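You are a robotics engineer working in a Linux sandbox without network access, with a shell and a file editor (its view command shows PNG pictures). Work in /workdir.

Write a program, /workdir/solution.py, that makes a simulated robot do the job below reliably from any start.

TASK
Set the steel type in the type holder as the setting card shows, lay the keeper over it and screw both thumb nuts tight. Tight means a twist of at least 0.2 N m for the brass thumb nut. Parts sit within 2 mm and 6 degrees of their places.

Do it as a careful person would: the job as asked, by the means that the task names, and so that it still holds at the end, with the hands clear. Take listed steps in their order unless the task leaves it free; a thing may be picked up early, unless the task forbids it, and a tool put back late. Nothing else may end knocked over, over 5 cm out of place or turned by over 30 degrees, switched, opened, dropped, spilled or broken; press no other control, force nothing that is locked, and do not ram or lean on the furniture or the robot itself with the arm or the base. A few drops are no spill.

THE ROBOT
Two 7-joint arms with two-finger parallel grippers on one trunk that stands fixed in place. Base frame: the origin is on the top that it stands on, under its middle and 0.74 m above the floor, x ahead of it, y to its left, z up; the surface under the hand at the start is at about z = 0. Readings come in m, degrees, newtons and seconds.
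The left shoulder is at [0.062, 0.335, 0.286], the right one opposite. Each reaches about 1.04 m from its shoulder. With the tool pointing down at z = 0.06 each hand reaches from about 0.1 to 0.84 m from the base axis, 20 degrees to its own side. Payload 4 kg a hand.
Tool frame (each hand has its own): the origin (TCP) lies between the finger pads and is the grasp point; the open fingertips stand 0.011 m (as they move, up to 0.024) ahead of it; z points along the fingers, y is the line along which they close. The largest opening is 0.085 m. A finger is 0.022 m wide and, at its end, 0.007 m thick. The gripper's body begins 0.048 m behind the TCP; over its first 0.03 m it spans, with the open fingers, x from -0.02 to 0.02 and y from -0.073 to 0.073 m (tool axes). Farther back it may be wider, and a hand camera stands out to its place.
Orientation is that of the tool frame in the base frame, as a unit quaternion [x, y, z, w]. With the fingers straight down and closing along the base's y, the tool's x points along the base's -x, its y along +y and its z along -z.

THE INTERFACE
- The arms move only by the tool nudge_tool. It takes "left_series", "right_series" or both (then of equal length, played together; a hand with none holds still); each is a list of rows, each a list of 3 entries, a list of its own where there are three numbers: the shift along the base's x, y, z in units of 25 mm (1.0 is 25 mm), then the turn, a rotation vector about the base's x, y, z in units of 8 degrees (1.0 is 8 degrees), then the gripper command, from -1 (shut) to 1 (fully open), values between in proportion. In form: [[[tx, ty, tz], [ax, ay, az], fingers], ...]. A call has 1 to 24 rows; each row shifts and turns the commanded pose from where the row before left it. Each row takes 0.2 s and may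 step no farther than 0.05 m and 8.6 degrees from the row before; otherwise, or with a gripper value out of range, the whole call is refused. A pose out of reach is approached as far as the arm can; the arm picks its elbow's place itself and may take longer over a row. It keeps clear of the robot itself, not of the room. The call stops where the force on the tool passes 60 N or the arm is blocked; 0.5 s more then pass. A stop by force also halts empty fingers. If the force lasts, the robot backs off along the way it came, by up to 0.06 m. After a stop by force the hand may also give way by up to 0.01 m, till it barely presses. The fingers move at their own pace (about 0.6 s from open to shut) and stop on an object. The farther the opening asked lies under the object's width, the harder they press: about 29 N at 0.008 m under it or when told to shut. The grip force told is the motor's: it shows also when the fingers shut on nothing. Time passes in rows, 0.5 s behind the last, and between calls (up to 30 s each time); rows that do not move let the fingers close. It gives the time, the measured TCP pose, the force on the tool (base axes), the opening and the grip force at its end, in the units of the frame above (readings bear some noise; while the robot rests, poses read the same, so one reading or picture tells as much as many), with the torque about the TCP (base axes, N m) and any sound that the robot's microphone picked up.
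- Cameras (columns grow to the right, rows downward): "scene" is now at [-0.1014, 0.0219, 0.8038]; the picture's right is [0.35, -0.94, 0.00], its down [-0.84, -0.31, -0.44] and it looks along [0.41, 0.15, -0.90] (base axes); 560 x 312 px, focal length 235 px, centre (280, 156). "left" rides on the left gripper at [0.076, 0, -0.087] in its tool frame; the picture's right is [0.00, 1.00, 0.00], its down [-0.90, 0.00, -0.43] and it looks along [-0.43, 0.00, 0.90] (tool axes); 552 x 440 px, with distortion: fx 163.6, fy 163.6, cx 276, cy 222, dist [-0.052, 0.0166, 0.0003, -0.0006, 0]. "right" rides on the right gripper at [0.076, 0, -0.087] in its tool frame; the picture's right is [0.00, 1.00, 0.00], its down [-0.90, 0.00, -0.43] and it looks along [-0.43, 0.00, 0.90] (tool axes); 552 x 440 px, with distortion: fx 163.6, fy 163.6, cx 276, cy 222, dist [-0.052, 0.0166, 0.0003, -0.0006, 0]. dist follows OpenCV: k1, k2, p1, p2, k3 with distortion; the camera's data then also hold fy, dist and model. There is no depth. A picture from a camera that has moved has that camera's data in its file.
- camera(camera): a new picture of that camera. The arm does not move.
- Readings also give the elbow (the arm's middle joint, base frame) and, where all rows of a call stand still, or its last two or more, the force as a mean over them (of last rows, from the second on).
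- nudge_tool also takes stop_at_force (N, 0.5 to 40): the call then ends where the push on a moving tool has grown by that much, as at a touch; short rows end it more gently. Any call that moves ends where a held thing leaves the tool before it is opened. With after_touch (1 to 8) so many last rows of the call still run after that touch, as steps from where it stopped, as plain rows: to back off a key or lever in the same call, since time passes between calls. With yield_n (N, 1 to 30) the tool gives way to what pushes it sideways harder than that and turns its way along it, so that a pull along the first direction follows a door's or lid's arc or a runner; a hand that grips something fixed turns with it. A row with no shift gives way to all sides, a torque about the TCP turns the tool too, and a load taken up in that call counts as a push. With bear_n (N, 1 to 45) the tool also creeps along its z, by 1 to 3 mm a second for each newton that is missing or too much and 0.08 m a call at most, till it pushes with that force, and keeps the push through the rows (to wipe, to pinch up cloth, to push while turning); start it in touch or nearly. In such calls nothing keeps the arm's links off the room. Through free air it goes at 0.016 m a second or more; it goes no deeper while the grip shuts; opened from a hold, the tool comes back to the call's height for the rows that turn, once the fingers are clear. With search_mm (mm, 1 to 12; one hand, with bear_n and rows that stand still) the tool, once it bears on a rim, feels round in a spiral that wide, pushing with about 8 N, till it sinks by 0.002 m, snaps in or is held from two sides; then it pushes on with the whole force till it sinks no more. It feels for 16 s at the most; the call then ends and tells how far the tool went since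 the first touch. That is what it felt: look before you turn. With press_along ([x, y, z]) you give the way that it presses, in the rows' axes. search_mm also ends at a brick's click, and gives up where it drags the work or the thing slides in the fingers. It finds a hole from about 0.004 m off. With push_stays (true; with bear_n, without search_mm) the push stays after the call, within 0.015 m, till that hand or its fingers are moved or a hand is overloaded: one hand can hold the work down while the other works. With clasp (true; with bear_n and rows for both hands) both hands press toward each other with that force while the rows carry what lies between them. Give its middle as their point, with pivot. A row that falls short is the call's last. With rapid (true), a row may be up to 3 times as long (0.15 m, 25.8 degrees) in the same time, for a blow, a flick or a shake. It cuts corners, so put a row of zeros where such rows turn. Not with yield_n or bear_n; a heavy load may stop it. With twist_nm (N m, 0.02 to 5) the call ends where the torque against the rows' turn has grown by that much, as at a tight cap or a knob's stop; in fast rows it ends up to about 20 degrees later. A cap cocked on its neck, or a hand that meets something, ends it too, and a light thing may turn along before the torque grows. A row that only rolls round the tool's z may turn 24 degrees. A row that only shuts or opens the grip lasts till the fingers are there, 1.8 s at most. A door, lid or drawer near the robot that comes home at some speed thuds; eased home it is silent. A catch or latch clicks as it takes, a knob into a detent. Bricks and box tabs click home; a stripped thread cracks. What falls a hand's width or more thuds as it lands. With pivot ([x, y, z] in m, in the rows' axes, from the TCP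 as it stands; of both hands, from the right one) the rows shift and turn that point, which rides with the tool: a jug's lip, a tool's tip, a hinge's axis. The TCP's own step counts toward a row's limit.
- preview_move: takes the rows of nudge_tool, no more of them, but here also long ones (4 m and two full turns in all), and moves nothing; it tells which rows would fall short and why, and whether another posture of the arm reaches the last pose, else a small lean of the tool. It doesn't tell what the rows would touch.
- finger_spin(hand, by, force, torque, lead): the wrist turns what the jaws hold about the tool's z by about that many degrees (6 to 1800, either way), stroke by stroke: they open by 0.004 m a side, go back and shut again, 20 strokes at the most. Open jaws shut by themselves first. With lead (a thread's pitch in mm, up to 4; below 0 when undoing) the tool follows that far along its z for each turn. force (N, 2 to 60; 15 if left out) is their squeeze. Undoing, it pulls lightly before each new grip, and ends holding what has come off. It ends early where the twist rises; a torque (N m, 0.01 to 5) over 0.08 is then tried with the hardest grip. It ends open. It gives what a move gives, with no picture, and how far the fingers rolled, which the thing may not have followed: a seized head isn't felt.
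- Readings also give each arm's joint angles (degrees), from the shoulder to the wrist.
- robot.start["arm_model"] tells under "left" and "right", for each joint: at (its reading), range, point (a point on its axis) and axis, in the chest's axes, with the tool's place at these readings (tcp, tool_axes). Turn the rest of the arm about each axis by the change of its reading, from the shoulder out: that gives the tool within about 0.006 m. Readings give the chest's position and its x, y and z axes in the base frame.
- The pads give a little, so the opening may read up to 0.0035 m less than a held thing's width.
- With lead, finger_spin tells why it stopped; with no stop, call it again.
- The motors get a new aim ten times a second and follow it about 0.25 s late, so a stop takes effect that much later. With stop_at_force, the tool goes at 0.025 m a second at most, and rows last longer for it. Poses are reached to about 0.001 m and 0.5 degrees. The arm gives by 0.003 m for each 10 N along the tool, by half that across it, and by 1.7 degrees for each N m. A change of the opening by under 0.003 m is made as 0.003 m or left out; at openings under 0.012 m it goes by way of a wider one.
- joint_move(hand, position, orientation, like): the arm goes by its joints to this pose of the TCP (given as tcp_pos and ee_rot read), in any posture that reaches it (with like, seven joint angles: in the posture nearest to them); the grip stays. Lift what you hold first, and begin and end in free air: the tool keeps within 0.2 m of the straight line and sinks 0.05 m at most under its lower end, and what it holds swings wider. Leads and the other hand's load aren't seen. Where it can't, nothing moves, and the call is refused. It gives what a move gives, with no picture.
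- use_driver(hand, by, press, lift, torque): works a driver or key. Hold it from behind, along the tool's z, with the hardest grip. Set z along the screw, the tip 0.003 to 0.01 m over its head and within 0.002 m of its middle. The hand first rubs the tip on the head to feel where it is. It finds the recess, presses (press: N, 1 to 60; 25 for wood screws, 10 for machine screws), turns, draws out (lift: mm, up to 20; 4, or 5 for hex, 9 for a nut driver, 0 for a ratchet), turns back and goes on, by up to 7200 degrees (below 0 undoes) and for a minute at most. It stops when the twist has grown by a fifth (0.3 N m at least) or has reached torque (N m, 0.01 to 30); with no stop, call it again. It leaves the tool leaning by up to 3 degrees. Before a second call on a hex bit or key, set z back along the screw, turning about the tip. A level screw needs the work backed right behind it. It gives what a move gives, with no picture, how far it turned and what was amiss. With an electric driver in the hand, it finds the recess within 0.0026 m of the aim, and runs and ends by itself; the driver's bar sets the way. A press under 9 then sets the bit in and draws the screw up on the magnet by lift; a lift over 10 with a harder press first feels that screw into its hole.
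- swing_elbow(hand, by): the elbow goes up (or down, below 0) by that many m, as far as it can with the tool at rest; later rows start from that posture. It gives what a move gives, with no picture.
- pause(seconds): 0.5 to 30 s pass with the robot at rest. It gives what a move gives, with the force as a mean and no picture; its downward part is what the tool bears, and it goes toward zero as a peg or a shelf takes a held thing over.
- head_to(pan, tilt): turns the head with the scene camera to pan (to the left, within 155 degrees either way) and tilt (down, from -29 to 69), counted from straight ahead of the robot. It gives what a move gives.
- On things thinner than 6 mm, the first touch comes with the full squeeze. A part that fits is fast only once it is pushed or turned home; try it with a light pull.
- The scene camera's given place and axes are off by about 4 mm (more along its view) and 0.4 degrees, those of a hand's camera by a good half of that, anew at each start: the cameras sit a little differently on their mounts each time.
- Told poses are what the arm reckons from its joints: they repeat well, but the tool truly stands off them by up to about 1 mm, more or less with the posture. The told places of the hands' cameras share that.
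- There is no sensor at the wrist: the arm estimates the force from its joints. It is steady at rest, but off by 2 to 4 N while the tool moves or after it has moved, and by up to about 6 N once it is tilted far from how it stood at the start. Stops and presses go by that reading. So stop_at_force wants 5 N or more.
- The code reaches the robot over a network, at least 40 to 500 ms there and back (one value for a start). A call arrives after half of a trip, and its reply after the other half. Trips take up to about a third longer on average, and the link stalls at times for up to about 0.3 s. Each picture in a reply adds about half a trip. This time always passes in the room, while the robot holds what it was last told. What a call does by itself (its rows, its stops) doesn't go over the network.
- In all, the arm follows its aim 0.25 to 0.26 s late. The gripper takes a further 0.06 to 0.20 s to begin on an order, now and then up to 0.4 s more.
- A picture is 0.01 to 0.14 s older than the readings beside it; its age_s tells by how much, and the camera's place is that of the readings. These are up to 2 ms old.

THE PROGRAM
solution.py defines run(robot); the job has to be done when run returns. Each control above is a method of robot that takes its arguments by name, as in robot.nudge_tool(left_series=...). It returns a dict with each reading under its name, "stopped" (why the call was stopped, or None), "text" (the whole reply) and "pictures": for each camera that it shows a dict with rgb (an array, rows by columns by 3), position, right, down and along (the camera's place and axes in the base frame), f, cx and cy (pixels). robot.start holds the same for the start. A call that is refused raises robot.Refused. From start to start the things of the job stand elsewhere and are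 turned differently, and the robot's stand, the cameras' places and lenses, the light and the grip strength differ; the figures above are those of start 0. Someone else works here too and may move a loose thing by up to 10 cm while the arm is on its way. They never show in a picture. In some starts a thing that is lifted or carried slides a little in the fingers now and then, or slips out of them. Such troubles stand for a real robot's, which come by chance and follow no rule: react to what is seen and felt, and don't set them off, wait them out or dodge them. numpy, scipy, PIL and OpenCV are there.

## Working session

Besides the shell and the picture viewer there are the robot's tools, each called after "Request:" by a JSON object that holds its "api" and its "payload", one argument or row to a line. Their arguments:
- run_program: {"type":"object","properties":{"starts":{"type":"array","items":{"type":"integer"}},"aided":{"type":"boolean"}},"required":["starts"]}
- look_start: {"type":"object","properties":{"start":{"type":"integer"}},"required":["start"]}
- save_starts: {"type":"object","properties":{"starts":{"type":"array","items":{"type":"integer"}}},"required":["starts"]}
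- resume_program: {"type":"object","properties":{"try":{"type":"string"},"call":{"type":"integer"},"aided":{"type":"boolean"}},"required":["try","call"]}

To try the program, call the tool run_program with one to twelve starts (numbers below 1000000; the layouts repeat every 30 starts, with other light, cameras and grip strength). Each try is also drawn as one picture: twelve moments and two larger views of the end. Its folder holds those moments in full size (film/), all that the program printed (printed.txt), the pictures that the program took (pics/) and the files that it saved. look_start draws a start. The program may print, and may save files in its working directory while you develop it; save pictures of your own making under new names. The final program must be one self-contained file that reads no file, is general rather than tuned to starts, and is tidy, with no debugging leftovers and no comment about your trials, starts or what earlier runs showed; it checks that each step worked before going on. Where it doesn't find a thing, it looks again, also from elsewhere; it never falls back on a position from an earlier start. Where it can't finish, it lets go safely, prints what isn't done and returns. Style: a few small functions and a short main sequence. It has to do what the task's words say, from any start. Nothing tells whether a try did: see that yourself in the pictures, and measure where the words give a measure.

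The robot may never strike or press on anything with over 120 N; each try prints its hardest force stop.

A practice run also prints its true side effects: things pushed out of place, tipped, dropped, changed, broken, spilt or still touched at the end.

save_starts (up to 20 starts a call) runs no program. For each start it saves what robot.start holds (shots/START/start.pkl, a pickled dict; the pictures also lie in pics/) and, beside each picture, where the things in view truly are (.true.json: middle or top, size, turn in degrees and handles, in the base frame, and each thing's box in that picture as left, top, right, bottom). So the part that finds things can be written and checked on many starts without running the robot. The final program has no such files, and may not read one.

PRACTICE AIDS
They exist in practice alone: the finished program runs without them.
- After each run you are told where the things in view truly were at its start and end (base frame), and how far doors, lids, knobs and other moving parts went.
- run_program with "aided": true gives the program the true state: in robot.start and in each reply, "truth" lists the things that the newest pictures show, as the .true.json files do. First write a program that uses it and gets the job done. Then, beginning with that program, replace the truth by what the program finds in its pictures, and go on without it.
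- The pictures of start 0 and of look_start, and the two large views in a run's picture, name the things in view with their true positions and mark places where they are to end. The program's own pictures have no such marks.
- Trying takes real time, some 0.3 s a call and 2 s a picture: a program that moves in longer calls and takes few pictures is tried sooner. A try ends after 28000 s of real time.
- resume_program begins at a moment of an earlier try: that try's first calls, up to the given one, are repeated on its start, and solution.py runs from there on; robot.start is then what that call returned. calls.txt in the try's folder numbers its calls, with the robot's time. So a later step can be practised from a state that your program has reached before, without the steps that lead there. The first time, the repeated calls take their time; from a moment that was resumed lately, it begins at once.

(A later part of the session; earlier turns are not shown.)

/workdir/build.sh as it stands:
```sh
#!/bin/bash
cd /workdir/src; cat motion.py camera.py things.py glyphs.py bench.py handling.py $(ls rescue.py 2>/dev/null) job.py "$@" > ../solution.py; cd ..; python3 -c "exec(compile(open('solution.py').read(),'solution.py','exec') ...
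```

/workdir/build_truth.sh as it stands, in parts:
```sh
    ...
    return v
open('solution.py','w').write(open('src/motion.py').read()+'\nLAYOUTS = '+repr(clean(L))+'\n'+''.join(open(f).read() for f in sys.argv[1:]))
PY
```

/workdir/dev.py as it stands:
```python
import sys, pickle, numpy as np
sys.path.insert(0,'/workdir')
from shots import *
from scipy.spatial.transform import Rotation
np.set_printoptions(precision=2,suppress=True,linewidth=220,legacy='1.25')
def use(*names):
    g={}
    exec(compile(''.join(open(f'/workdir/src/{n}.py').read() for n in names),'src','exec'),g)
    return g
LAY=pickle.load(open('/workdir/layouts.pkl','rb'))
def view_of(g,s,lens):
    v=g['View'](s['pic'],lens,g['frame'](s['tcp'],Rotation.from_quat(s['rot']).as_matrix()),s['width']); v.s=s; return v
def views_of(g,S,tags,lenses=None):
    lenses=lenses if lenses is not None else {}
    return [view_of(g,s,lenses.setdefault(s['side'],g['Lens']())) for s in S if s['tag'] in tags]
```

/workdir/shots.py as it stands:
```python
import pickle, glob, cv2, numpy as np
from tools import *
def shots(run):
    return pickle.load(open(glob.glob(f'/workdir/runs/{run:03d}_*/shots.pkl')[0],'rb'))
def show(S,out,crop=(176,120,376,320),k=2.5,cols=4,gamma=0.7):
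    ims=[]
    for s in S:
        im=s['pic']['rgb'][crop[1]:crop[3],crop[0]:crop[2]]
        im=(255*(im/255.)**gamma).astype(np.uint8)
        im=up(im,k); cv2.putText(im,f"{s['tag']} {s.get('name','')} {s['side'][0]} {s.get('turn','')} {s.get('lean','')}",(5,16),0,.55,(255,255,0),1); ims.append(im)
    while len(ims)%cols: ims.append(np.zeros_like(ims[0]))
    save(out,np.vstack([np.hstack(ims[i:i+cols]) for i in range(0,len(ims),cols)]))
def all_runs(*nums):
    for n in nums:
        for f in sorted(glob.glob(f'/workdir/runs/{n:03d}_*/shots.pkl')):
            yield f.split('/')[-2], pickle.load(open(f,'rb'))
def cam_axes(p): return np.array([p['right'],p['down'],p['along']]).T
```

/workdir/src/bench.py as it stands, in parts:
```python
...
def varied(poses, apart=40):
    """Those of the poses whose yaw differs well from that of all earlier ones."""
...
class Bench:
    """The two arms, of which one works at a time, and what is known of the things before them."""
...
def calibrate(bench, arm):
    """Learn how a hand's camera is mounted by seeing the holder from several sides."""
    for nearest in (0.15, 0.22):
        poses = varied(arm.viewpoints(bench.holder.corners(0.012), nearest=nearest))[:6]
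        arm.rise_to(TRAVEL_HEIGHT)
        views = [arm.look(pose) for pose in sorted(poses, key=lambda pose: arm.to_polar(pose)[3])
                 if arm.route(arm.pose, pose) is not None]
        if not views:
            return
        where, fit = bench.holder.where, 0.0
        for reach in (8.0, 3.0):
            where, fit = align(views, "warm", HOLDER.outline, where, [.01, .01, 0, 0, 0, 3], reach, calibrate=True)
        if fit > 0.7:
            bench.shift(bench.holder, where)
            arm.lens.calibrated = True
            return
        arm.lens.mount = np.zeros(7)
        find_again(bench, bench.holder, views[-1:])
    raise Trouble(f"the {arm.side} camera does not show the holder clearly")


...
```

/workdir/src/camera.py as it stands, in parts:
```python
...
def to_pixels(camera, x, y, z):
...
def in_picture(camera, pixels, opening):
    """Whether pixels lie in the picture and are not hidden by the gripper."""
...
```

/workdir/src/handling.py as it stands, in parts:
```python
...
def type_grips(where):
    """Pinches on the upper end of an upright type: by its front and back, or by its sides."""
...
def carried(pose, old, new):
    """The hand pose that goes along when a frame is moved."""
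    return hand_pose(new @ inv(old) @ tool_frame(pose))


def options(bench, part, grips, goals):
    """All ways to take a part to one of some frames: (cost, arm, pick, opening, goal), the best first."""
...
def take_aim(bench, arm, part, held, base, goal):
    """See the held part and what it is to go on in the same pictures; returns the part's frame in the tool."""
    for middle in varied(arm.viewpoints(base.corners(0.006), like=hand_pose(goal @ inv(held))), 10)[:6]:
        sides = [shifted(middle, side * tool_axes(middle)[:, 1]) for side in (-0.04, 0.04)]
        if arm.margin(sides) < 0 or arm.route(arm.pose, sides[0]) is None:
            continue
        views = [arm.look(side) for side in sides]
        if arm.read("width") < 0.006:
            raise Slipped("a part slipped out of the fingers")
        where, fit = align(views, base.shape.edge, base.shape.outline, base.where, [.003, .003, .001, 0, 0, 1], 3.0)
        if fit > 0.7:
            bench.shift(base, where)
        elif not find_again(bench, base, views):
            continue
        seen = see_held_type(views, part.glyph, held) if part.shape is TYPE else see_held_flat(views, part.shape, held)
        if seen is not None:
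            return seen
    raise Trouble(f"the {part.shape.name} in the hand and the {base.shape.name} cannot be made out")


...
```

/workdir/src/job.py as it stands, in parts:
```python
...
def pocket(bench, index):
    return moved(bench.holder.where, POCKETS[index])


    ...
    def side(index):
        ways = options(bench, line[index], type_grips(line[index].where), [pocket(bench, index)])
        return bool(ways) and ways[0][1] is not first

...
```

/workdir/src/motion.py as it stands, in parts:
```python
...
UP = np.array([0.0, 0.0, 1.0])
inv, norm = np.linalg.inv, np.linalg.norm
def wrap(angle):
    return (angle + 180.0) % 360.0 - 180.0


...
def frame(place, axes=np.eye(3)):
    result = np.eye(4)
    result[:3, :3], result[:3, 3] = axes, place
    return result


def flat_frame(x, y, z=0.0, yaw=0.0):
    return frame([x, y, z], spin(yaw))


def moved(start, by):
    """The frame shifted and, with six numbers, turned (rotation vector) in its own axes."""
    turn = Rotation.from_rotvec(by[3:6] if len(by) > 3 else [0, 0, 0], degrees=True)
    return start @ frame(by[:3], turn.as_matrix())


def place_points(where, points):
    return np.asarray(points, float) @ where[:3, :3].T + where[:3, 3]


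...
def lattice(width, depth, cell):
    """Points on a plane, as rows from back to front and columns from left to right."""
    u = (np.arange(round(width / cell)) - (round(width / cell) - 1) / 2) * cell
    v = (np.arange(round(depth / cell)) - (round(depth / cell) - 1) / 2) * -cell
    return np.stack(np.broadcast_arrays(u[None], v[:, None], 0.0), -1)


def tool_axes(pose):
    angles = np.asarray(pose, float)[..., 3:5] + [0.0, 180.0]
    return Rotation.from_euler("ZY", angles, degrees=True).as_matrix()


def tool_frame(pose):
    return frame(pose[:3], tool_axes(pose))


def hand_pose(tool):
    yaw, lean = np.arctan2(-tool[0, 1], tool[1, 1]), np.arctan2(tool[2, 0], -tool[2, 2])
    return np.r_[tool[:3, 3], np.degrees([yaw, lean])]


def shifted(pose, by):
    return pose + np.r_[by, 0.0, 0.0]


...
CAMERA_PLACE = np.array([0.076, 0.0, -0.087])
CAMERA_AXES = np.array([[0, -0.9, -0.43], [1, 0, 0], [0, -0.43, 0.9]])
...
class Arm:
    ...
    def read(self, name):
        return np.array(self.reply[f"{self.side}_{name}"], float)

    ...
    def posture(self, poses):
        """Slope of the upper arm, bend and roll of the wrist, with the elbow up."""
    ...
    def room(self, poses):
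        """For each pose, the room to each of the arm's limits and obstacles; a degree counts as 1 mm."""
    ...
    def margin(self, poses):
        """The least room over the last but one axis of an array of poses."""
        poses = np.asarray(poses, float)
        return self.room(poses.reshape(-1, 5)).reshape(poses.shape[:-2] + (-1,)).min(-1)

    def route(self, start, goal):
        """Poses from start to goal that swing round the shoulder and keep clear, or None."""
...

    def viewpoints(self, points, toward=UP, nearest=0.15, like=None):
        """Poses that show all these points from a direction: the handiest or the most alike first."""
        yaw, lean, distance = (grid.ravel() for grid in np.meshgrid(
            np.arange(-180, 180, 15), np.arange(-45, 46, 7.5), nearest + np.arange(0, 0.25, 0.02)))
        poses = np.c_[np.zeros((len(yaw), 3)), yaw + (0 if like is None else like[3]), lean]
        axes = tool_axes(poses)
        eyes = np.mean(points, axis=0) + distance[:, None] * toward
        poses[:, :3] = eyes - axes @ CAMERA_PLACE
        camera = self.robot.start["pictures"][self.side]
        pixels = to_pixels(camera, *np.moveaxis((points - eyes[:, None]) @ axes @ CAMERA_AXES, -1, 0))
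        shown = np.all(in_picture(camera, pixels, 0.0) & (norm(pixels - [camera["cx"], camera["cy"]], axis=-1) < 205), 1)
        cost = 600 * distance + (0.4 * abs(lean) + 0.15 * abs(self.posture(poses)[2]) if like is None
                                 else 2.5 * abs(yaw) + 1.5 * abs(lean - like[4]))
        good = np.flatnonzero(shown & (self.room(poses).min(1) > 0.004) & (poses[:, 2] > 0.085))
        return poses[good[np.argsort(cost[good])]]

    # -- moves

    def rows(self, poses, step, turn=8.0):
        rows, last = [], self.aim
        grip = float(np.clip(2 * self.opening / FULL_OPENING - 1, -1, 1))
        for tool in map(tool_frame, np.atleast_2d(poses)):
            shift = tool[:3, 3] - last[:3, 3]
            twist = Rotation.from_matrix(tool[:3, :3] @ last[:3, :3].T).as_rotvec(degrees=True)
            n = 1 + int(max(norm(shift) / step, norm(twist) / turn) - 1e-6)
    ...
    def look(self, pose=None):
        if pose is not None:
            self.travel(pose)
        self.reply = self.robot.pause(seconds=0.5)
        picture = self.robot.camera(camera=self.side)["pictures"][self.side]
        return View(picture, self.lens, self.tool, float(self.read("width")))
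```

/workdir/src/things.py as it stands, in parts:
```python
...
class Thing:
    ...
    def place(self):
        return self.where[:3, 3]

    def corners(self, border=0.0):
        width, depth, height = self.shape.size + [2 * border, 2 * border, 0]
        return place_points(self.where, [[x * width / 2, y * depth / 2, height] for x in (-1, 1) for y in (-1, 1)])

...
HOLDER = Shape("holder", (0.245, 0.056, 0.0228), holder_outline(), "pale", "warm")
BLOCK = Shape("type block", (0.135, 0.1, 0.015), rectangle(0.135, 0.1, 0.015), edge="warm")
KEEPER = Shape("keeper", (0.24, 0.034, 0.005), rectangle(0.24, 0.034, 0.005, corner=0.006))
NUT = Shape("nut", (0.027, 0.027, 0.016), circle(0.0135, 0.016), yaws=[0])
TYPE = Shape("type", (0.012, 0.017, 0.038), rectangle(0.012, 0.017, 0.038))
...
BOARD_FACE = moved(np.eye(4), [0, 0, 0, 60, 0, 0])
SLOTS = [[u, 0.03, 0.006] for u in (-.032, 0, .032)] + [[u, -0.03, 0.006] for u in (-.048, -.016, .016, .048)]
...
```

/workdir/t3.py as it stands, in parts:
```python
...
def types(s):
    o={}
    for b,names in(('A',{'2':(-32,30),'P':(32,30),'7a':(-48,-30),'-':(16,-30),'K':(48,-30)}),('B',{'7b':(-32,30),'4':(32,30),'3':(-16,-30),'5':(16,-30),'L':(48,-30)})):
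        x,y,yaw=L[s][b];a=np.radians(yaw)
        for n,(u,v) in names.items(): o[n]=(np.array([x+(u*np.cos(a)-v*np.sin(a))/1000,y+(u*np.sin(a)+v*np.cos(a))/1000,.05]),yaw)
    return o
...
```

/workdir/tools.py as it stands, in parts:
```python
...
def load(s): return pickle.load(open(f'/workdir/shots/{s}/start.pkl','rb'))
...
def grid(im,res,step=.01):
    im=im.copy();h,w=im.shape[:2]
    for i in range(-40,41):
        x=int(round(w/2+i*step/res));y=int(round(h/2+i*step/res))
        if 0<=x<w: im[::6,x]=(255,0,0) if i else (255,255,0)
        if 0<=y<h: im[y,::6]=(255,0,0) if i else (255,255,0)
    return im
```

```bash
cd /workdir && python3 - <<'E'
import re
p='src/motion.py'; s=open(p).read()
a=s.index("    def viewpoints("); b=s.index("    # -- moves")
s=s[:a]+'''    def viewpoints(self, points, toward=UP, nearest=0.15, like=None, offsets=np.zeros((1, 3)), share=1.0):
        """Poses that show a share of these points from a direction: the handiest or the most alike first.

        The camera stands on that line of sight through the points' middle, or at one of the offsets from it.
        """
        yaw, lean, distance, offset = (grid.ravel() for grid in np.meshgrid(
            np.arange(-180, 180, 15), np.arange(-45, 46, 7.5), nearest + np.arange(0, 0.25, 0.02), range(len(offsets))))
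        poses = np.c_[np.zeros((len(yaw), 3)), yaw + (0 if like is None else like[3]), lean]
        axes = tool_axes(poses)
        eyes = np.mean(points, axis=0) + distance[:, None] * toward + offsets[offset]
        poses[:, :3] = eyes - axes @ CAMERA_PLACE
        camera = self.robot.start["pictures"][self.side]
        pixels = to_pixels(camera, *np.moveaxis((points - eyes[:, None]) @ axes @ CAMERA_AXES, -1, 0))
        central = norm(pixels - [camera["cx"], camera["cy"]], axis=-1) < 205
        shown = np.mean(in_picture(camera, pixels, 0.0) & central, axis=1)
        cost = 600 * distance + 200 * norm(offsets[offset], axis=1) + 120 * (1 - shown) + (
            0.4 * abs(lean) + 0.15 * abs(self.posture(poses)[2]) if like is None
            else 2.5 * abs(yaw) + 1.5 * abs(lean - like[4]))
        poses = poses[[i for i in np.argsort(cost) if shown[i] >= share and poses[i, 2] > 0.085]]
        return poses[self.room(poses).min(1) > 0.004] if len(poses) else poses

'''+s[b:]
open(p,'w').write(s)
E
cat > tmp/t27.py <<'E'
from dev import *
g=use('motion','camera','things','glyphs','bench','handling','job'); globals().update(g)
import time
class R:
    def __init__(s,n): s.start=load(n)
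def mk(n):
    L=LAY[n]; b=Bench(R(n))
    b.holder=Thing(HOLDER,flat_frame(*L['holder'],0,-90)); b.keeper=Thing(KEEPER,flat_frame(*L['keeper'][:2],.018,L['keeper'][2]))
    b.blocks=[Thing(BLOCK,flat_frame(*L[k][:2],0,L[k][2])) for k in 'AB']; b.nuts=[Thing(NUT,flat_frame(*x[:2],0,-180)) for x in L['nuts']]
    cards=[flat_frame(c[1],c[2],0,c[3])@frame([0,-.0965,0]) for c in L['cards']]
    face=lattice(.42,.3,.01).reshape(-1,3)+[0,.15,0]
    for a in b.arms:
        if cards: a.boards=cKDTree(np.vstack([place_points(c@BOARD_FACE,face) for c in cards]))
    b.types=[Thing(TYPE,moved(k.where,s)) for k in b.blocks for s in SLOTS]
    return b,[b.types[i] for i in (6,3,11,12,0,5,7,9,13,2)]
if __name__=='__main__':
  for n in (0,1,2,3,6,8,20,29):
    b,line=mk(n); t0=time.time(); out=[]
    H=b.holder.where
    off=np.linspace(-.16,.16,9)[:,None]*H[:3,0]
    for i,p in enumerate(line):
        w=options(b,p,type_grips(p.where),[pocket(b,i)])
        c,arm,pick,op,goal=w[0]; place=carried(pick,p.where,goal)
        vp=arm.viewpoints(b.holder.corners(.006),like=place,offsets=off,share=.5,nearest=.13)
        vp=[m for m in vp[:300] if arm.margin([shifted(m,s*tool_axes(m)[:,1]) for s in (-.04,.04)])>=0][:1]
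        if vp:
            eye=place_points(inv(H)@tool_frame(vp[0]),CAMERA_PLACE)
        out.append(f"{arm.side[0]}{'F' if op>.03 else 'S'}{pick[4]:.0f}"+(f"[{wrap(vp[0][3]-place[3]):.0f},{vp[0][4]-place[4]:.0f},e{eye[0]*100:.0f},{eye[2]*100:.0f}]" if vp else '[none]'))
    off=np.array([H[:3,:3]@[u,v,0] for u in (-.12,-.06,0,.06,.12) for v in (-.06,0,.06)])
    print(n,' '.join(out),f'{time.time()-t0:.1f}')
    for a in b.arms:
        v=varied(a.viewpoints(b.holder.corners(.012),offsets=off))
        print('    cal',a.side,[(round(p[3]),p[4],np.round(100*place_points(inv(H)@tool_frame(p),CAMERA_PLACE)).astype(int).tolist()) for p in v])
E
./py tmp/t27.py
```

```text
0 rF24[0,6,e12,21] lS-24[-15,2,e8,15] rF0[0,0,e4,17] rF0[0,0,e4,17] lF-12[0,-26,e16,15] rF28[0,2,e12,21] rF0[0,0,e4,17] rF0[0,0,e4,17] rF0[0,0,e4,17] lF-4[0,-33,e16,15] 3.2
    cal left [(-180, -15.0, [0, 6, 17]), (15, -7.5, [6, -6, 17]), (135, -22.5, [12, 6, 17]), (-135, -22.5, [-12, 6, 17]), (-45, 0.0, [-12, 6, 21]), (60, -7.5, [12, 6, 23]), (-90, 15.0, [6, 0, 27])]
    cal right [(-165, 0.0, [0, 6, 17]), (-15, 0.0, [0, -6, 17]), (150, 0.0, [6, 0, 19]), (30, 0.0, [6, 0, 19]), (-120, -15.0, [-12, 0, 23]), (-60, -15.0, [-12, 0, 23]), (105, -22.5, [12, 6, 23])]
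1 lF0[0,0,e-4,17] rF0[0,-37,e-16,15] lF4[0,4,e-4,27] lF8[0,-1,e-4,27] lF0[0,0,e-4,17] lF0[0,0,e-4,17] lF8[0,-1,e-4,27] lF16[0,14,e-12,21] lF16[0,14,e-12,21] lF0[0,0,e-4,17] 3.6
    cal left [(165, 0.0, [0, 6, 17]), (15, 0.0, [0, -6, 17]), (-150, 0.0, [-6, 0, 19]), (-30, 0.0, [-6, 0, 19]), (120, -15.0, [12, 0, 23]), (60, -15.0, [12, 0, 23]), (-105, -22.5, [-12, 6, 23])]
    cal right [(-180, 0.0, [0, 6, 17]), (-15, 0.0, [0, -6, 17]), (-135, -22.5, [-12, 6, 17]), (135, -22.5, [12, 6, 17]), (45, 0.0, [12, 6, 21]), (-60, -15.0, [-12, 0, 23]), (90, 7.5, [-6, 0, 31])]
2 rF4[0,4,e4,27] rF20[0,-5,e0,19] rF0[0,0,e4,17] lF0[0,-15,e0,15] rF16[0,-1,e0,19] rF8[0,-1,e4,27] rF0[0,0,e4,17] lF0[0,-15,e0,15] lF0[0,-15,e0,15] rF4[0,4,e4,27] 2.8
    cal left [(165, 0.0, [0, 6, 17]), (15, 0.0, [0, -6, 17]), (-150, -7.5, [-12, 6, 17]), (120, -15.0, [12, 0, 23]), (60, -15.0, [12, 0, 23]), (-105, 0.0, [0, 6, 29]), (-30, 0.0, [6, -6, 29])]
    cal right [(-165, 0.0, [0, 6, 17]), (-15, 0.0, [0, -6, 17]), (150, 0.0, [6, 0, 19]), (30, 0.0, [6, 0, 19]), (-120, -15.0, [-12, 0, 23]), (-60, -15.0, [-12, 0, 23]), (105, -22.5, [12, 6, 23])]
3 lF0[0,0,e-4,17] lF-4[0,-11,e0,15] lF24[0,6,e-12,21] rS-24[0,9,e-12,19] lF0[0,0,e-4,17] lF0[0,0,e-4,17] lF24[0,6,e-12,21] rS-28[0,13,e-12,19] rS-28[0,13,e-12,19] lF0[0,0,e-4,17] 3.2
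    cal left [(165, 0.0, [0, 6, 17]), (15, 0.0, [0, -6, 17]), (-150, 0.0, [-6, 0, 19]), (-30, 0.0, [-6, 0, 19]), (60, -15.0, [12, 0, 23]), (120, -7.5, [6, 0, 27]), (-105, -22.5, [-12, 6, 23])]
    cal right [(-165, -15.0, [-6, 6, 17]), (0, 0.0, [0, 0, 19]), (150, -30.0, [12, 6, 17]), (-45, -22.5, [-12, -6, 17]), (-120, -22.5, [-12, 6, 23]), (45, 7.5, [12, 6, 21]), (105, 22.5, [-12, 6, 25])]
6 rS-12[0,12,e-0,19] rF12[0,-5,e4,27] rF-4[0,-11,e-0,15] lF-8[0,-30,e16,15] rF8[0,-1,e4,27] rF0[0,0,e4,17] lF0[0,0,e8,17] lF0[0,0,e8,17] lF0[0,0,e8,17] rF0[0,0,e4,17] 2.5
    cal left [(-180, 0.0, [0, 6, 17]), (15, 0.0, [0, -6, 17]), (135, -22.5, [12, 6, 17]), (-135, 15.0, [-6, -6, 21]), (60, -15.0, [12, 0, 23]), (-30, 7.5, [12, -6, 31]), (-90, 7.5, [6, 6, 33])]
    cal right [(-165, 0.0, [0, 6, 17]), (-15, 0.0, [0, -6, 17]), (150, 0.0, [6, 0, 19]), (30, 0.0, [6, 0, 19]), (-120, -15.0, [-12, 0, 23]), (-60, -15.0, [-12, 0, 23]), (105, -22.5, [12, 6, 23])]
8 rS-20[0,20,e-0,19] lS-28[0,13,e0,15] lF0[0,-15,e0,15] lF0[0,-15,e0,15] lF-4[0,-11,e0,15] lS-32[0,17,e0,15] lF0[0,-15,e0,15] lF0[0,-15,e0,15] lF0[0,-15,e0,15] rF8[0,-1,e4,27] 3.0
    cal left [(165, 0.0, [0, 6, 17]), (15, 0.0, [0, -6, 17]), (-150, -7.5, [-12, 6, 17]), (120, -15.0, [12, 0, 23]), (60, -15.0, [12, 0, 23]), (-105, 0.0, [0, 6, 29]), (-30, 0.0, [6, -6, 29])]
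    cal right [(-165, 0.0, [0, 6, 17]), (-15, 0.0, [0, -6, 17]), (150, 0.0, [6, 0, 19]), (30, 0.0, [6, 0, 19]), (-120, -15.0, [-12, 0, 23]), (-60, -15.0, [-12, 0, 23]), (105, -22.5, [12, 6, 23])]
20 rF4[0,4,e4,27] rF20[0,10,e12,21] rF0[0,0,e4,17] lF0[0,-15,e-0,15] lF-12[0,-3,e0,15] rF8[0,-1,e4,27] rF0[0,0,e4,17] lF0[0,-15,e-0,15] lF0[0,-15,e-0,15] rF16[0,14,e12,21] 2.5
    cal left [(165, 0.0, [0, 6, 17]), (15, 0.0, [0, -6, 17]), (-150, -7.5, [-12, 6, 17]), (-45, -7.5, [-12, 0, 19]), (120, -15.0, [12, 0, 23]), (60, -15.0, [12, 0, 23]), (-90, 15.0, [6, 0, 27])]
    cal right [(-165, 0.0, [0, 6, 17]), (-15, 0.0, [0, -6, 17]), (150, 0.0, [6, 0, 19]), (30, 0.0, [6, 0, 19]), (-120, -15.0, [-12, 0, 23]), (-60, -15.0, [-12, 0, 23]), (105, -22.5, [12, 6, 23])]
29 lF-36[0,6,e4,15] lF-36[0,6,e4,15] rF0[0,0,e4,17] rF0[0,0,e4,17] rF20[0,10,e12,21] lS-32[0,17,e0,15] rF0[0,0,e4,17] lF0[0,-15,e-0,15] lF0[0,-15,e-0,15] rF8[0,-1,e4,27] 2.9
    cal left [(165, 0.0, [0, 6, 17]), (15, 0.0, [0, -6, 17]), (-150, -7.5, [-12, 6, 17]), (-45, -7.5, [-12, 0, 19]), (120, -15.0, [12, 0, 23]), (60, -15.0, [12, 0, 23]), (-90, 15.0, [6, 0, 27])]
    cal right [(-165, 0.0, [0, 6, 17]), (-15, 0.0, [0, -6, 17]), (150, 0.0, [6, 0, 19]), (30, 0.0, [6, 0, 19]), (-120, -15.0, [-12, 0, 23]), (-60, -15.0, [-12, 0, 23]), (105, -22.5, [12, 6, 23])]
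```

```bash
cd /workdir && python3 - <<'E'
p='src/motion.py'; s=open(p).read()
s=s.replace("+ 120 * (1 - shown)","+ 90 * (1 - shown)")
open(p,'w').write(s)
p='src/handling.py'; s=open(p).read()
s=s.replace('''    for middle in varied(arm.viewpoints(base.corners(0.006), like=hand_pose(goal @ inv(held))), 10)[:6]:
        sides = [shifted(middle, side * tool_axes(middle)[:, 1]) for side in (-0.04, 0.04)]
        if arm.margin(sides) < 0 or arm.route(arm.pose, sides[0]) is None:
            continue
        views = [arm.look(side) for side in sides]
''','''    middles = arm.viewpoints(base.corners(0.006), UP, 0.13, hand_pose(goal @ inv(held)),
                             np.linspace(-0.108, 0.108, 7)[:, None] * base.where[:3, 0], share=0.5)
    pairs = [[shifted(middle, side * tool_axes(middle)[:, 1]) for side in (-0.04, 0.04)] for middle in middles[:200]]
    for pair in [pair for pair in pairs if arm.margin(pair) > 0][:12:3]:
        if arm.route(arm.pose, pair[0]) is None:
            continue
        views = [arm.look(side) for side in pair]
''')
open(p,'w').write(s)
p='src/bench.py'; s=open(p).read()
s=s.replace('''        poses = varied(arm.viewpoints(bench.holder.corners(0.012), nearest=nearest))[:6]
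''','''        offsets = lattice(0.25, 0.15, 0.05).reshape(-1, 3) @ bench.holder.where[:3, :3].T
        poses = varied(arm.viewpoints(bench.holder.corners(0.012), nearest=nearest, offsets=offsets))[:6]
''')
open(p,'w').write(s)
E
./build.sh devlog.py
```

```text
1154 solution.py
```

Request:
{"api": "run_program", "payload": {
  "starts": [0,2,22],
  "aided": true
}}

```text
start 0: the program ran to its end; ended at 353 s after 211 calls; force stops 0; side effects: ty left4 is still touched; picture: runs/014_start0/film.png
truly, at the start (base frame, m): figure seven type middle [0.204, 0.548, 0.025], turned -74.0 degrees; dash type middle [0.221, 0.487, 0.025], turned -74.0 degrees; letter k type middle [0.23, 0.456, 0.025], turned -74.0 degrees; figure two type middle [0.266, 0.55, 0.025], turned -74.0 degrees; letter p type middle [0.284, 0.488, 0.025], turned -74.0 degrees; figure three type middle [0.185, -0.018, 0.025], turned -110.0 degrees; figure five type middle [0.174, -0.048, 0.025], turned -110.0 degrees; letter l type middle [0.163, -0.078, 0.025], turned -110.0 degrees; figure seven type middle [0.247, -0.023, 0.025], turned -110.0 degrees; figure four type middle [0.225, -0.083, 0.025], turned -110.0 degrees; type keeper middle [0.347, 0.233, 0.02], turned -76.0 degrees; brass thumb nut middle [0.304, 0.391, 0.008], turned -78.0 degrees; brass thumb nut middle [0.345, 0.034, 0.008], turned -97.0 degrees; setting card middle [0.552, 0.366, 0.133], turned -80.0 degrees; figure one type middle [0.275, 0.519, 0.025], turned -74.0 degrees; type holder leaflet middle [0.578, -0.09, 0.133], turned -89.0 degrees
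truly, at the end (base frame, m): figure seven type middle [0.245, 0.286, 0.027], turned -90.0 degrees; letter k type middle [0.169, -0.732, 0.285], turned 105.0 degrees; figure two type middle [0.245, 0.238, 0.027], turned -90.0 degrees; letter p type middle [0.245, 0.158, 0.027], turned -90.0 degrees; figure five type middle [0.174, -0.048, 0.025], turned -110.0 degrees; figure seven type middle [0.247, -0.023, 0.025], turned -110.0 degrees; type keeper middle [0.347, 0.233, 0.02], turned -76.0 degrees; brass thumb nut middle [0.304, 0.391, 0.008], turned -78.0 degrees; brass thumb nut middle [0.345, 0.034, 0.008], turned -97.0 degrees; outer plate middle [0.212, -0.707, 0.02], turned -90.0 degrees; inner plate middle [0.212, -0.813, 0.02], turned -90.0 degrees; push-on clip middle [0.267, -0.707, 0.019], turned -90.0 degrees; inner plate middle [0.267, -0.813, 0.02], turned -90.0 degrees; plate board middle [0.295, -0.76, 0.011], turned -90.0 degrees; outer plate middle [0.322, -0.707, 0.02], turned -90.0 degrees; inner plate middle [0.322, -0.813, 0.02], turned -90.0 degrees
the type in the hand and the holder cannot be made out

start 2: the program ran to its end; ended at 360 s after 261 calls; force stops 0; side effects: ty left7 is still touched; picture: runs/014_start2/film.png
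truly, at the start (base frame, m): figure seven type middle [0.215, 0.46, 0.025], turned -113.0 degrees; dash type middle [0.19, 0.401, 0.025], turned -113.0 degrees; letter k type middle [0.178, 0.371, 0.025], turned -113.0 degrees; figure two type middle [0.264, 0.422, 0.025], turned -113.0 degrees; letter p type middle [0.239, 0.363, 0.025], turned -113.0 degrees; figure three type middle [0.198, -0.088, 0.025], turned -104.0 degrees; figure five type middle [0.19, -0.119, 0.025], turned -104.0 degrees; letter l type middle [0.182, -0.15, 0.025], turned -104.0 degrees; figure seven type middle [0.26, -0.087, 0.025], turned -104.0 degrees; figure four type middle [0.244, -0.149, 0.025], turned -104.0 degrees; type keeper middle [0.341, 0.125, 0.02], turned -95.0 degrees; brass thumb nut middle [0.361, 0.332, 0.008], turned -70.0 degrees; brass thumb nut middle [0.359, -0.089, 0.008], turned -86.0 degrees; setting card middle [0.523, 0.308, 0.133], turned -90.0 degrees; keeper rest middle [0.341, 0.125, 0.009], turned -95.0 degrees; figure one type middle [0.251, 0.392, 0.025], turned -113.0 degrees
truly, at the end (base frame, m): figure seven type middle [0.215, 0.459, 0.025], turned -113.0 degrees; dash type middle [0.342, 0.148, 0.027], turned -46.0 degrees; letter k type middle [0.287, 0.206, 0.027], turned -46.0 degrees; figure two type middle [0.331, 0.159, 0.027], turned -47.0 degrees; letter p type middle [0.17, -0.735, 0.288], turned 105.0 degrees; figure three type middle [0.309, 0.182, 0.027], turned -46.0 degrees; figure five type middle [0.19, -0.119, 0.025], turned -104.0 degrees; letter l type middle [0.182, -0.15, 0.025], turned -104.0 degrees; figure seven type middle [0.298, 0.194, 0.027], turned -46.0 degrees; figure four type middle [0.244, -0.149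, 0.025], turned -104.0 degrees; type keeper middle [0.406, 0.16, 0.02], turned -52.0 degrees; brass thumb nut middle [0.361, 0.332, 0.008], turned -70.0 degrees; brass thumb nut middle [0.359, -0.089, 0.008], turned -86.0 degrees; outer plate middle [0.212, -0.807, 0.02], turned -90.0 degrees; push-on clip middle [0.267, -0.807, 0.019], turned -90.0 degrees; outer plate middle [0.322, -0.807, 0.02], turned -90.0 degrees
the type in the hand and the holder cannot be made out

start 22: the program ran to its end; ended at 525 s after 388 calls; force stops 0; side effects: ty right7 is still touched; picture: runs/014_start22/film.png
truly, at the start (base frame, m): figure seven type middle [0.141, 0.078, 0.025], turned -60.0 degrees; dash type middle [0.173, 0.022, 0.025], turned -60.0 degrees; letter k type middle [0.189, -0.005, 0.025], turned -60.0 degrees; figure two type middle [0.201, 0.094, 0.025], turned -60.0 degrees; letter p type middle [0.233, 0.039, 0.025], turned -60.0 degrees; figure three type middle [0.218, -0.445, 0.025], turned -56.0 degrees; figure five type middle [0.236, -0.472, 0.025], turned -56.0 degrees; letter l type middle [0.253, -0.498, 0.025], turned -56.0 degrees; figure seven type middle [0.258, -0.398, 0.025], turned -56.0 degrees; figure four type middle [0.294, -0.452, 0.025], turned -56.0 degrees; type keeper middle [0.379, -0.172, 0.02], turned -108.0 degrees; brass thumb nut middle [0.38, 0.035, 0.008], turned -108.0 degrees; brass thumb nut middle [0.413, -0.348, 0.008], turned -107.0 degrees; setting card middle [0.588, -0.014, 0.133], turned -94.0 degrees; type holder leaflet middle [0.565, -0.497, 0.133], turned -93.0 degrees; figure one type middle [0.217, 0.066, 0.025], turned -60.0 degrees
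truly, at the end (base frame, m): figure seven type middle [0.144, -0.228, 0.027], turned -28.0 degrees; dash type middle [0.13, -0.221, 0.027], turned -28.0 degrees; letter k type middle [0.059, -0.184, 0.027], turned -28.0 degrees; figure two type middle [0.116, -0.213, 0.027], turned -28.0 degrees; letter p type middle [0.233, 0.039, 0.025], turned -60.0 degrees; figure three type middle [0.087, -0.198, 0.027], turned -28.0 degrees; figure five type middle [0.102, -0.206, 0.027], turned -28.0 degrees; letter l type middle [0.253, -0.498, 0.025], turned -56.0 degrees; figure seven type middle [0.073, -0.191, 0.027], turned -28.0 degrees; figure four type middle [0.172, -0.741, 0.281], turned -75.0 degrees; type keeper middle [0.379, -0.172, 0.02], turned -108.0 degrees; brass thumb nut middle [0.38, 0.035, 0.008], turned -108.0 degrees; brass thumb nut middle [0.413, -0.348, 0.008], turned -107.0 degrees; letter r type middle [0.2, -0.419, 0.025], turned -56.0 degrees; type block middle [0.251, -0.442, 0.008], turned -56.0 degrees; letter f type middle [0.276, -0.425, 0.025], turned -56.0 degrees
the type in the hand and the holder cannot be made out
```

```bash
cd /workdir && cut -c1-220 runs/014_start2/log.txt
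```

```text
[62s 42] stock True [('holder', [246.0, 130.0], -90), ('keeper', [342.0, 126.0], -96), ('type block', [222.0, -110.0], -105), ('type block', [226.0, 406.0], -114), ('nut', [358.0, -90.0], 0), ('nut', [362.0, 334.0], 0)] 
[93s 65]      align calibrate 0.99 [0.2, -0.5, 0.0] [ 0.   0.  -0.1]
[93s 65]      align calibrate 0.99 [-0.0, -0.0, 0.0] [ 0.  0. -0.]
[93s 65] calibrated right [ 0.84  1.01 -0.87 -0.06  0.08 -0.01 -0.03] type holder err [0.5, -0.2] yaw -0.1 tilt 0 shot 8
[99s 69]      align read_glyphs 1.0 [0.1, -0.0, 0.2] [-1.4   0.19  0.08]
[99s 69] read_glyphs True shot 8
[108s 77]      align find_again 1.0 [-0.7, -0.7, 0.0] [ 0.    0.   -2.17]
[108s 77] find_again type block True type block err [-0.0, -0.6, -0.5] yaw -0.2 tilt 0 shot 9
[114s 83]      align find_again 1.0 [0.8, 0.3, 0.0] [0.   0.   1.22]
[114s 83] find_again type block True type block err [0.5, -0.3, -0.5] yaw 0.2 tilt 0 shot 10
[114s 83] likeness [0.94 0.97 0.96 0.95 0.95 0.94 0.97 0.96 0.95 0.96] best spare [0.61 0.48 0.48 0.59 0.41 0.47 0.49 0.66 0.67 0.82]
[118s 86] == call 55 type right pick [   0.18    0.37    0.05 -112.78    4.  ] cost 4 of 23 q [78, 65, -10, 35, 10, 77, -17]
[120s 89]      glyph confirm 0.94 [0.0, -0.2] 
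[120s 89]   confirm ([-0.2, 0.1, 0.0], 'letter k type err [0.2, 0.0, -0.0] yaw 0.2 tilt 0') shot 11
[127s 95]   picked w 0.0168
[135s 104]      align take_aim 0.54 [0.1, 0.4, 0.0] [ 0.    0.   -0.09]
[135s 104] find_again holder False type holder err [-11.5, -1.2] yaw -5.1 tilt 0 shot 12
[141s 111]      align take_aim 0.2 [-2.0, 1.4, 0.0] [ 0.    0.   -0.13]
[141s 112]      align find_again 1.0 [1.0, 0.8, 0.0] [0.   0.   1.96]
[141s 112] find_again holder True type holder err [0.9, -0.6] yaw -0.0 tilt 0 shot 14
[141s 112]      glyph see_held_type 0.93 [-0.2, 0.4] 
[141s 112]      foot 0.95 [-0.0, -0.4, 1.6]
[141s 112]      glyph see_held_type 0.89 [-0.6, 0.8] 
[141s 112]      foot 0.53 [-0.0, 0.4, 1.8]
[141s 112]   aim shot 15 change [-0.8, -0.4, 0.1] [ 1.4  -1.57 -0.  ] | held letter k type err [0.1, 0.1, -0.1] yaw 0.1 tilt 6 | base type holder err [0.9, -0.6] yaw -0.0 tilt 0 z 0.0
[148s 118]   HOVER type centre [0.8, 1.2, 45.0] foot [0.8, 0.6, 26.0] tilt 1 est 1.7 yaw 1.0 cam [-1.0, -0.0] zerr -0.3
[150s 120]     # 83 nudge_tool STOP stopped in row 5 (right hand): the force on the tool changed by as much as was asked; the commanded pose now l
[151s 121]   felt to 17.4 F [ 2.1  3.1 -0.5]
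[155s 125]      glyph set_type 0.92 [-0.2, 0.0] letter k type err [0.6, 0.3, -0.0] yaw -0.0 tilt 0
[159s 128] == call 91 type right pick [   0.26   -0.09    0.05 -104.17    0.  ] cost 2 of 76 q [37, 21, -17, 126, 10, 34, 15]
[161s 130]      glyph confirm 0.95 [0.0, 0.4] 
[161s 130]   confirm ([0.4, -0.1, 0.0], 'figure seven type err [0.1, -0.2, -0.0] yaw -0.2 tilt 0') shot 18
[172s 138]   picked w 0.0168
[178s 146]      align take_aim 0.5 [-0.1, 0.3, 0.0] [ 0.    0.   -0.01]
[178s 146] find_again holder False type holder err [-28.1, -1.6] yaw -13.0 tilt 0 shot 19
[184s 153]      align take_aim 0.13 [0.1, 1.1, 0.1] [ 0.    0.   -0.05]
[184s 154]      align find_again 1.0 [-0.3, -3.2, 0.0] [ 0.    0.   -0.16]
[184s 154] find_again holder True type holder err [0.3, -0.8] yaw -0.2 tilt 0 shot 21
[184s 154]      glyph see_held_type 0.86 [-0.2, 0.2] 
[184s 154]      foot 0.98 [-0.0, -0.2, -0.2]
[184s 154]      glyph see_held_type 0.89 [0.2, 0.4] 
[184s 154]      foot 0.86 [0.0, -0.4, -0.2]
[184s 154]   aim shot 22 change [0.1, -0.3, 0.0] [0.86 0.19 0.  ] | held figure seven type err [0.4, -0.5, 0.5] yaw -0.9 tilt 1 | base type holder err [0.3, -0.8] yaw -0.2 tilt 0 z 0.0
[191s 160]   HOVER type centre [0.3, 0.2, 45.0] foot [0.3, -0.1, 26.0] tilt 1 est 0.8 yaw 0.0 cam [-1.0, -0.0] zerr -0.1
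[193s 161]   felt to 16.7 F [ 1.   1.5 -0.9]
[197s 164]      glyph set_type 0.95 [-0.6, 0.2] figure seven type err [0.1, 0.1, 0.0] yaw -0.2 tilt 0
[201s 167] == call 129 type right pick [   0.2    -0.09    0.05 -104.17    0.  ] cost 7 of 75 q [44, 18, -19, 133, 10, 31, 5]
[204s 169]      glyph confirm 0.94 [-0.2, 0.2] 
[204s 169]   confirm ([0.2, 0.1, 0.0], 'figure three type err [0.0, 0.2, -0.0] yaw -0.2 tilt 0') shot 25
[211s 174]   picked w 0.0168
[217s 181]      align take_aim 0.49 [-0.2, 0.4, 0.0] [ 0.    0.   -0.03]
[217s 181] find_again holder False type holder err [-25.7, -7.8] yaw -12.2 tilt 0 shot 26
[224s 188]      align take_aim 0.16 [-0.8, -2.2, -0.1] [0.   0.   0.18]
[224s 188]      align find_again 0.95 [-2.0, -1.2, 0.0] [0.   0.   0.52]
[224s 188] find_again holder True type holder err [0.7, -0.2] yaw -0.5 tilt 0 shot 28
[224s 188]      glyph see_held_type 0.71 [-0.2, 0.6] 
[224s 188]      foot 0.97 [-0.0, 0.2, 0.8]
[224s 188]      glyph see_held_type 0.79 [0.2, 0.2] 
[224s 188]      foot 0.84 [0.0, -0.6, 1.4]
[224s 188]   aim shot 29 change [-0.5, -0.2, -0.2] [ 0.86 -0.96  0.  ] | held figure three type err [1.0, 0.2, 0.1] yaw 0.2 tilt 1 | base type holder err [0.7, -0.2] yaw -0.5 tilt 0 z 0.0
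[231s 194]   HOVER type centre [0.6, 0.4, 45.0] foot [0.6, 0.2, 26.0] tilt 1 est 0.5 yaw 0.0 cam [-1.0, -0.0] zerr -0.3
[233s 195]   felt to 16.8 F [ 0.5  2.3 -0.4]
[237s 199]      glyph set_type 0.94 [0.0, -0.2] figure three type err [0.2, -0.8, 0.0] yaw -0.5 tilt 0
[241s 201] == call 164 type right pick [   0.26    0.42    0.05 -112.78   16.  ] cost 16 of 23 q [73, 65, -11, 36, 14, 64, -13]
[243s 203]      glyph confirm 0.96 [0.0, -0.2] 
[243s 203]   confirm ([-0.2, 0.1, 0.0], 'figure two type err [0.3, -0.5, -0.0] yaw 0.2 tilt 0') shot 32
[253s 210]   picked w 0.0168
[261s 219]      align take_aim 1.0 [-0.2, 0.0, -0.4] [ 0.    0.   -0.02]
[261s 219]      glyph see_held_type 0.95 [0.4, -0.2] 
[261s 219]      foot 0.76 [0.0, -0.4, 1.6]
[261s 219]      glyph see_held_type 0.93 [0.4, 0.0] 
[261s 219]      foot 0.48 [0.0, -2.4, 1.4]
[261s 219]   aim shot 34 change [0.1, -0.4, -1.0] [ 0.41 -0.16 -0.  ] | held figure two type err [0.8, 0.1, 0.4] yaw 0.0 tilt 1 | base type holder err [0.6, -0.0] yaw -0.5 tilt 0 z -0.4
[268s 225]   HOVER type centre [-0.1, 0.2, 45.0] foot [-0.1, 0.0, 26.0] tilt 0 est 0.4 yaw 0.0 cam [-1.0, -0.0] zerr 0.2
[270s 227]   felt to 17.1 F [ 0.5  2.5 -1.1]
[273s 231]      glyph set_type 0.94 [0.0, 0.0] figure two type err [0.6, -0.1, -0.4] yaw 0.5 tilt 0
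[278s 233] == call 196 type right pick [   0.19    0.4     0.05 -112.78    8.  ] cost 8 of 6 q [78, 67, -12, 30, 13, 76, -17]
[281s 235]      glyph confirm 0.94 [0.0, 0.2] 
[281s 235]   confirm ([0.2, -0.1, 0.0], 'dash type err [0.6, 0.1, -0.0] yaw 0.2 tilt 0') shot 37
[288s 241]   picked w 0.0168
[296s 249]      align take_aim 0.96 [0.6, 1.0, -0.9] [0.   0.   0.38]
[296s 249]      glyph see_held_type 0.9 [-0.4, 1.0] 
[296s 249]      foot 0.96 [-0.0, 1.0, 0.6]
[296s 249]      glyph see_held_type 0.9 [0.0, 0.6] 
[296s 249]      foot 0.9 [0.0, 1.0, 2.0]
[296s 249]   aim shot 39 change [-0.5, 1.0, -0.0] [-0.31 -1.03  0.  ] | held dash type err [0.3, 0.5, -0.1] yaw -0.4 tilt 9 | base type holder err [0.8, -1.0] yaw -0.1 tilt 0 z -1.3
[303s 256]   HOVER type centre [0.9, -0.7, 44.0] foot [1.0, -0.7, 25.0] tilt 0 est 0.2 yaw 1.0 cam [-1.0, -0.0] zerr 0.7
[305s 257]   felt to 17.1 F [ 0.9  3.4 -1.1]
[309s 261]      glyph set_type 0.94 [-0.4, -0.2] dash type err [0.5, -0.6, -1.3] yaw -0.1 tilt 0
[314s 263] == call 225 type right pick [   0.24    0.36    0.05 -112.78    4.  ] cost 4 of 17 q [73, 66, -12, 32, 12, 79, -12]
[316s 266]      glyph confirm 0.95 [0.2, -0.0] 
[316s 266]   confirm ([-0.1, -0.2, 0.0], 'letter p type err [0.7, -0.6, -0.0] yaw 0.2 tilt 0') shot 42
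[323s 271]   picked w 0.0168
[331s 282]      align take_aim 0.47 [0.3, 0.9, 0.1] [0.   0.   0.11]
[331s 282] find_again holder False type holder err [-24.2, -14.0] yaw -13.1 tilt 0 shot 43
[337s 289]      align take_aim 0.08 [0.0, -1.9, -0.1] [0.   0.   0.21]
[337s 289] find_again holder False type holder err [-24.2, -14.0] yaw -13.1 tilt 0 shot 45
[343s 296]      align take_aim 0.08 [-1.7, -0.8, -0.2] [0.   0.   0.01]
[343s 296] find_again holder False type holder err [-24.2, -14.0] yaw -13.1 tilt 0 shot 47
[350s 303]      align take_aim 0.07 [0.9, -1.8, -0.0] [ 0.   0.  -0.1]
[350s 303] find_again holder False type holder err [-24.2, -14.0] yaw -13.1 tilt 0 shot 49
[350s 303] TROUBLE the type in the hand and the holder cannot be made out call 258
[360s 312] end
```

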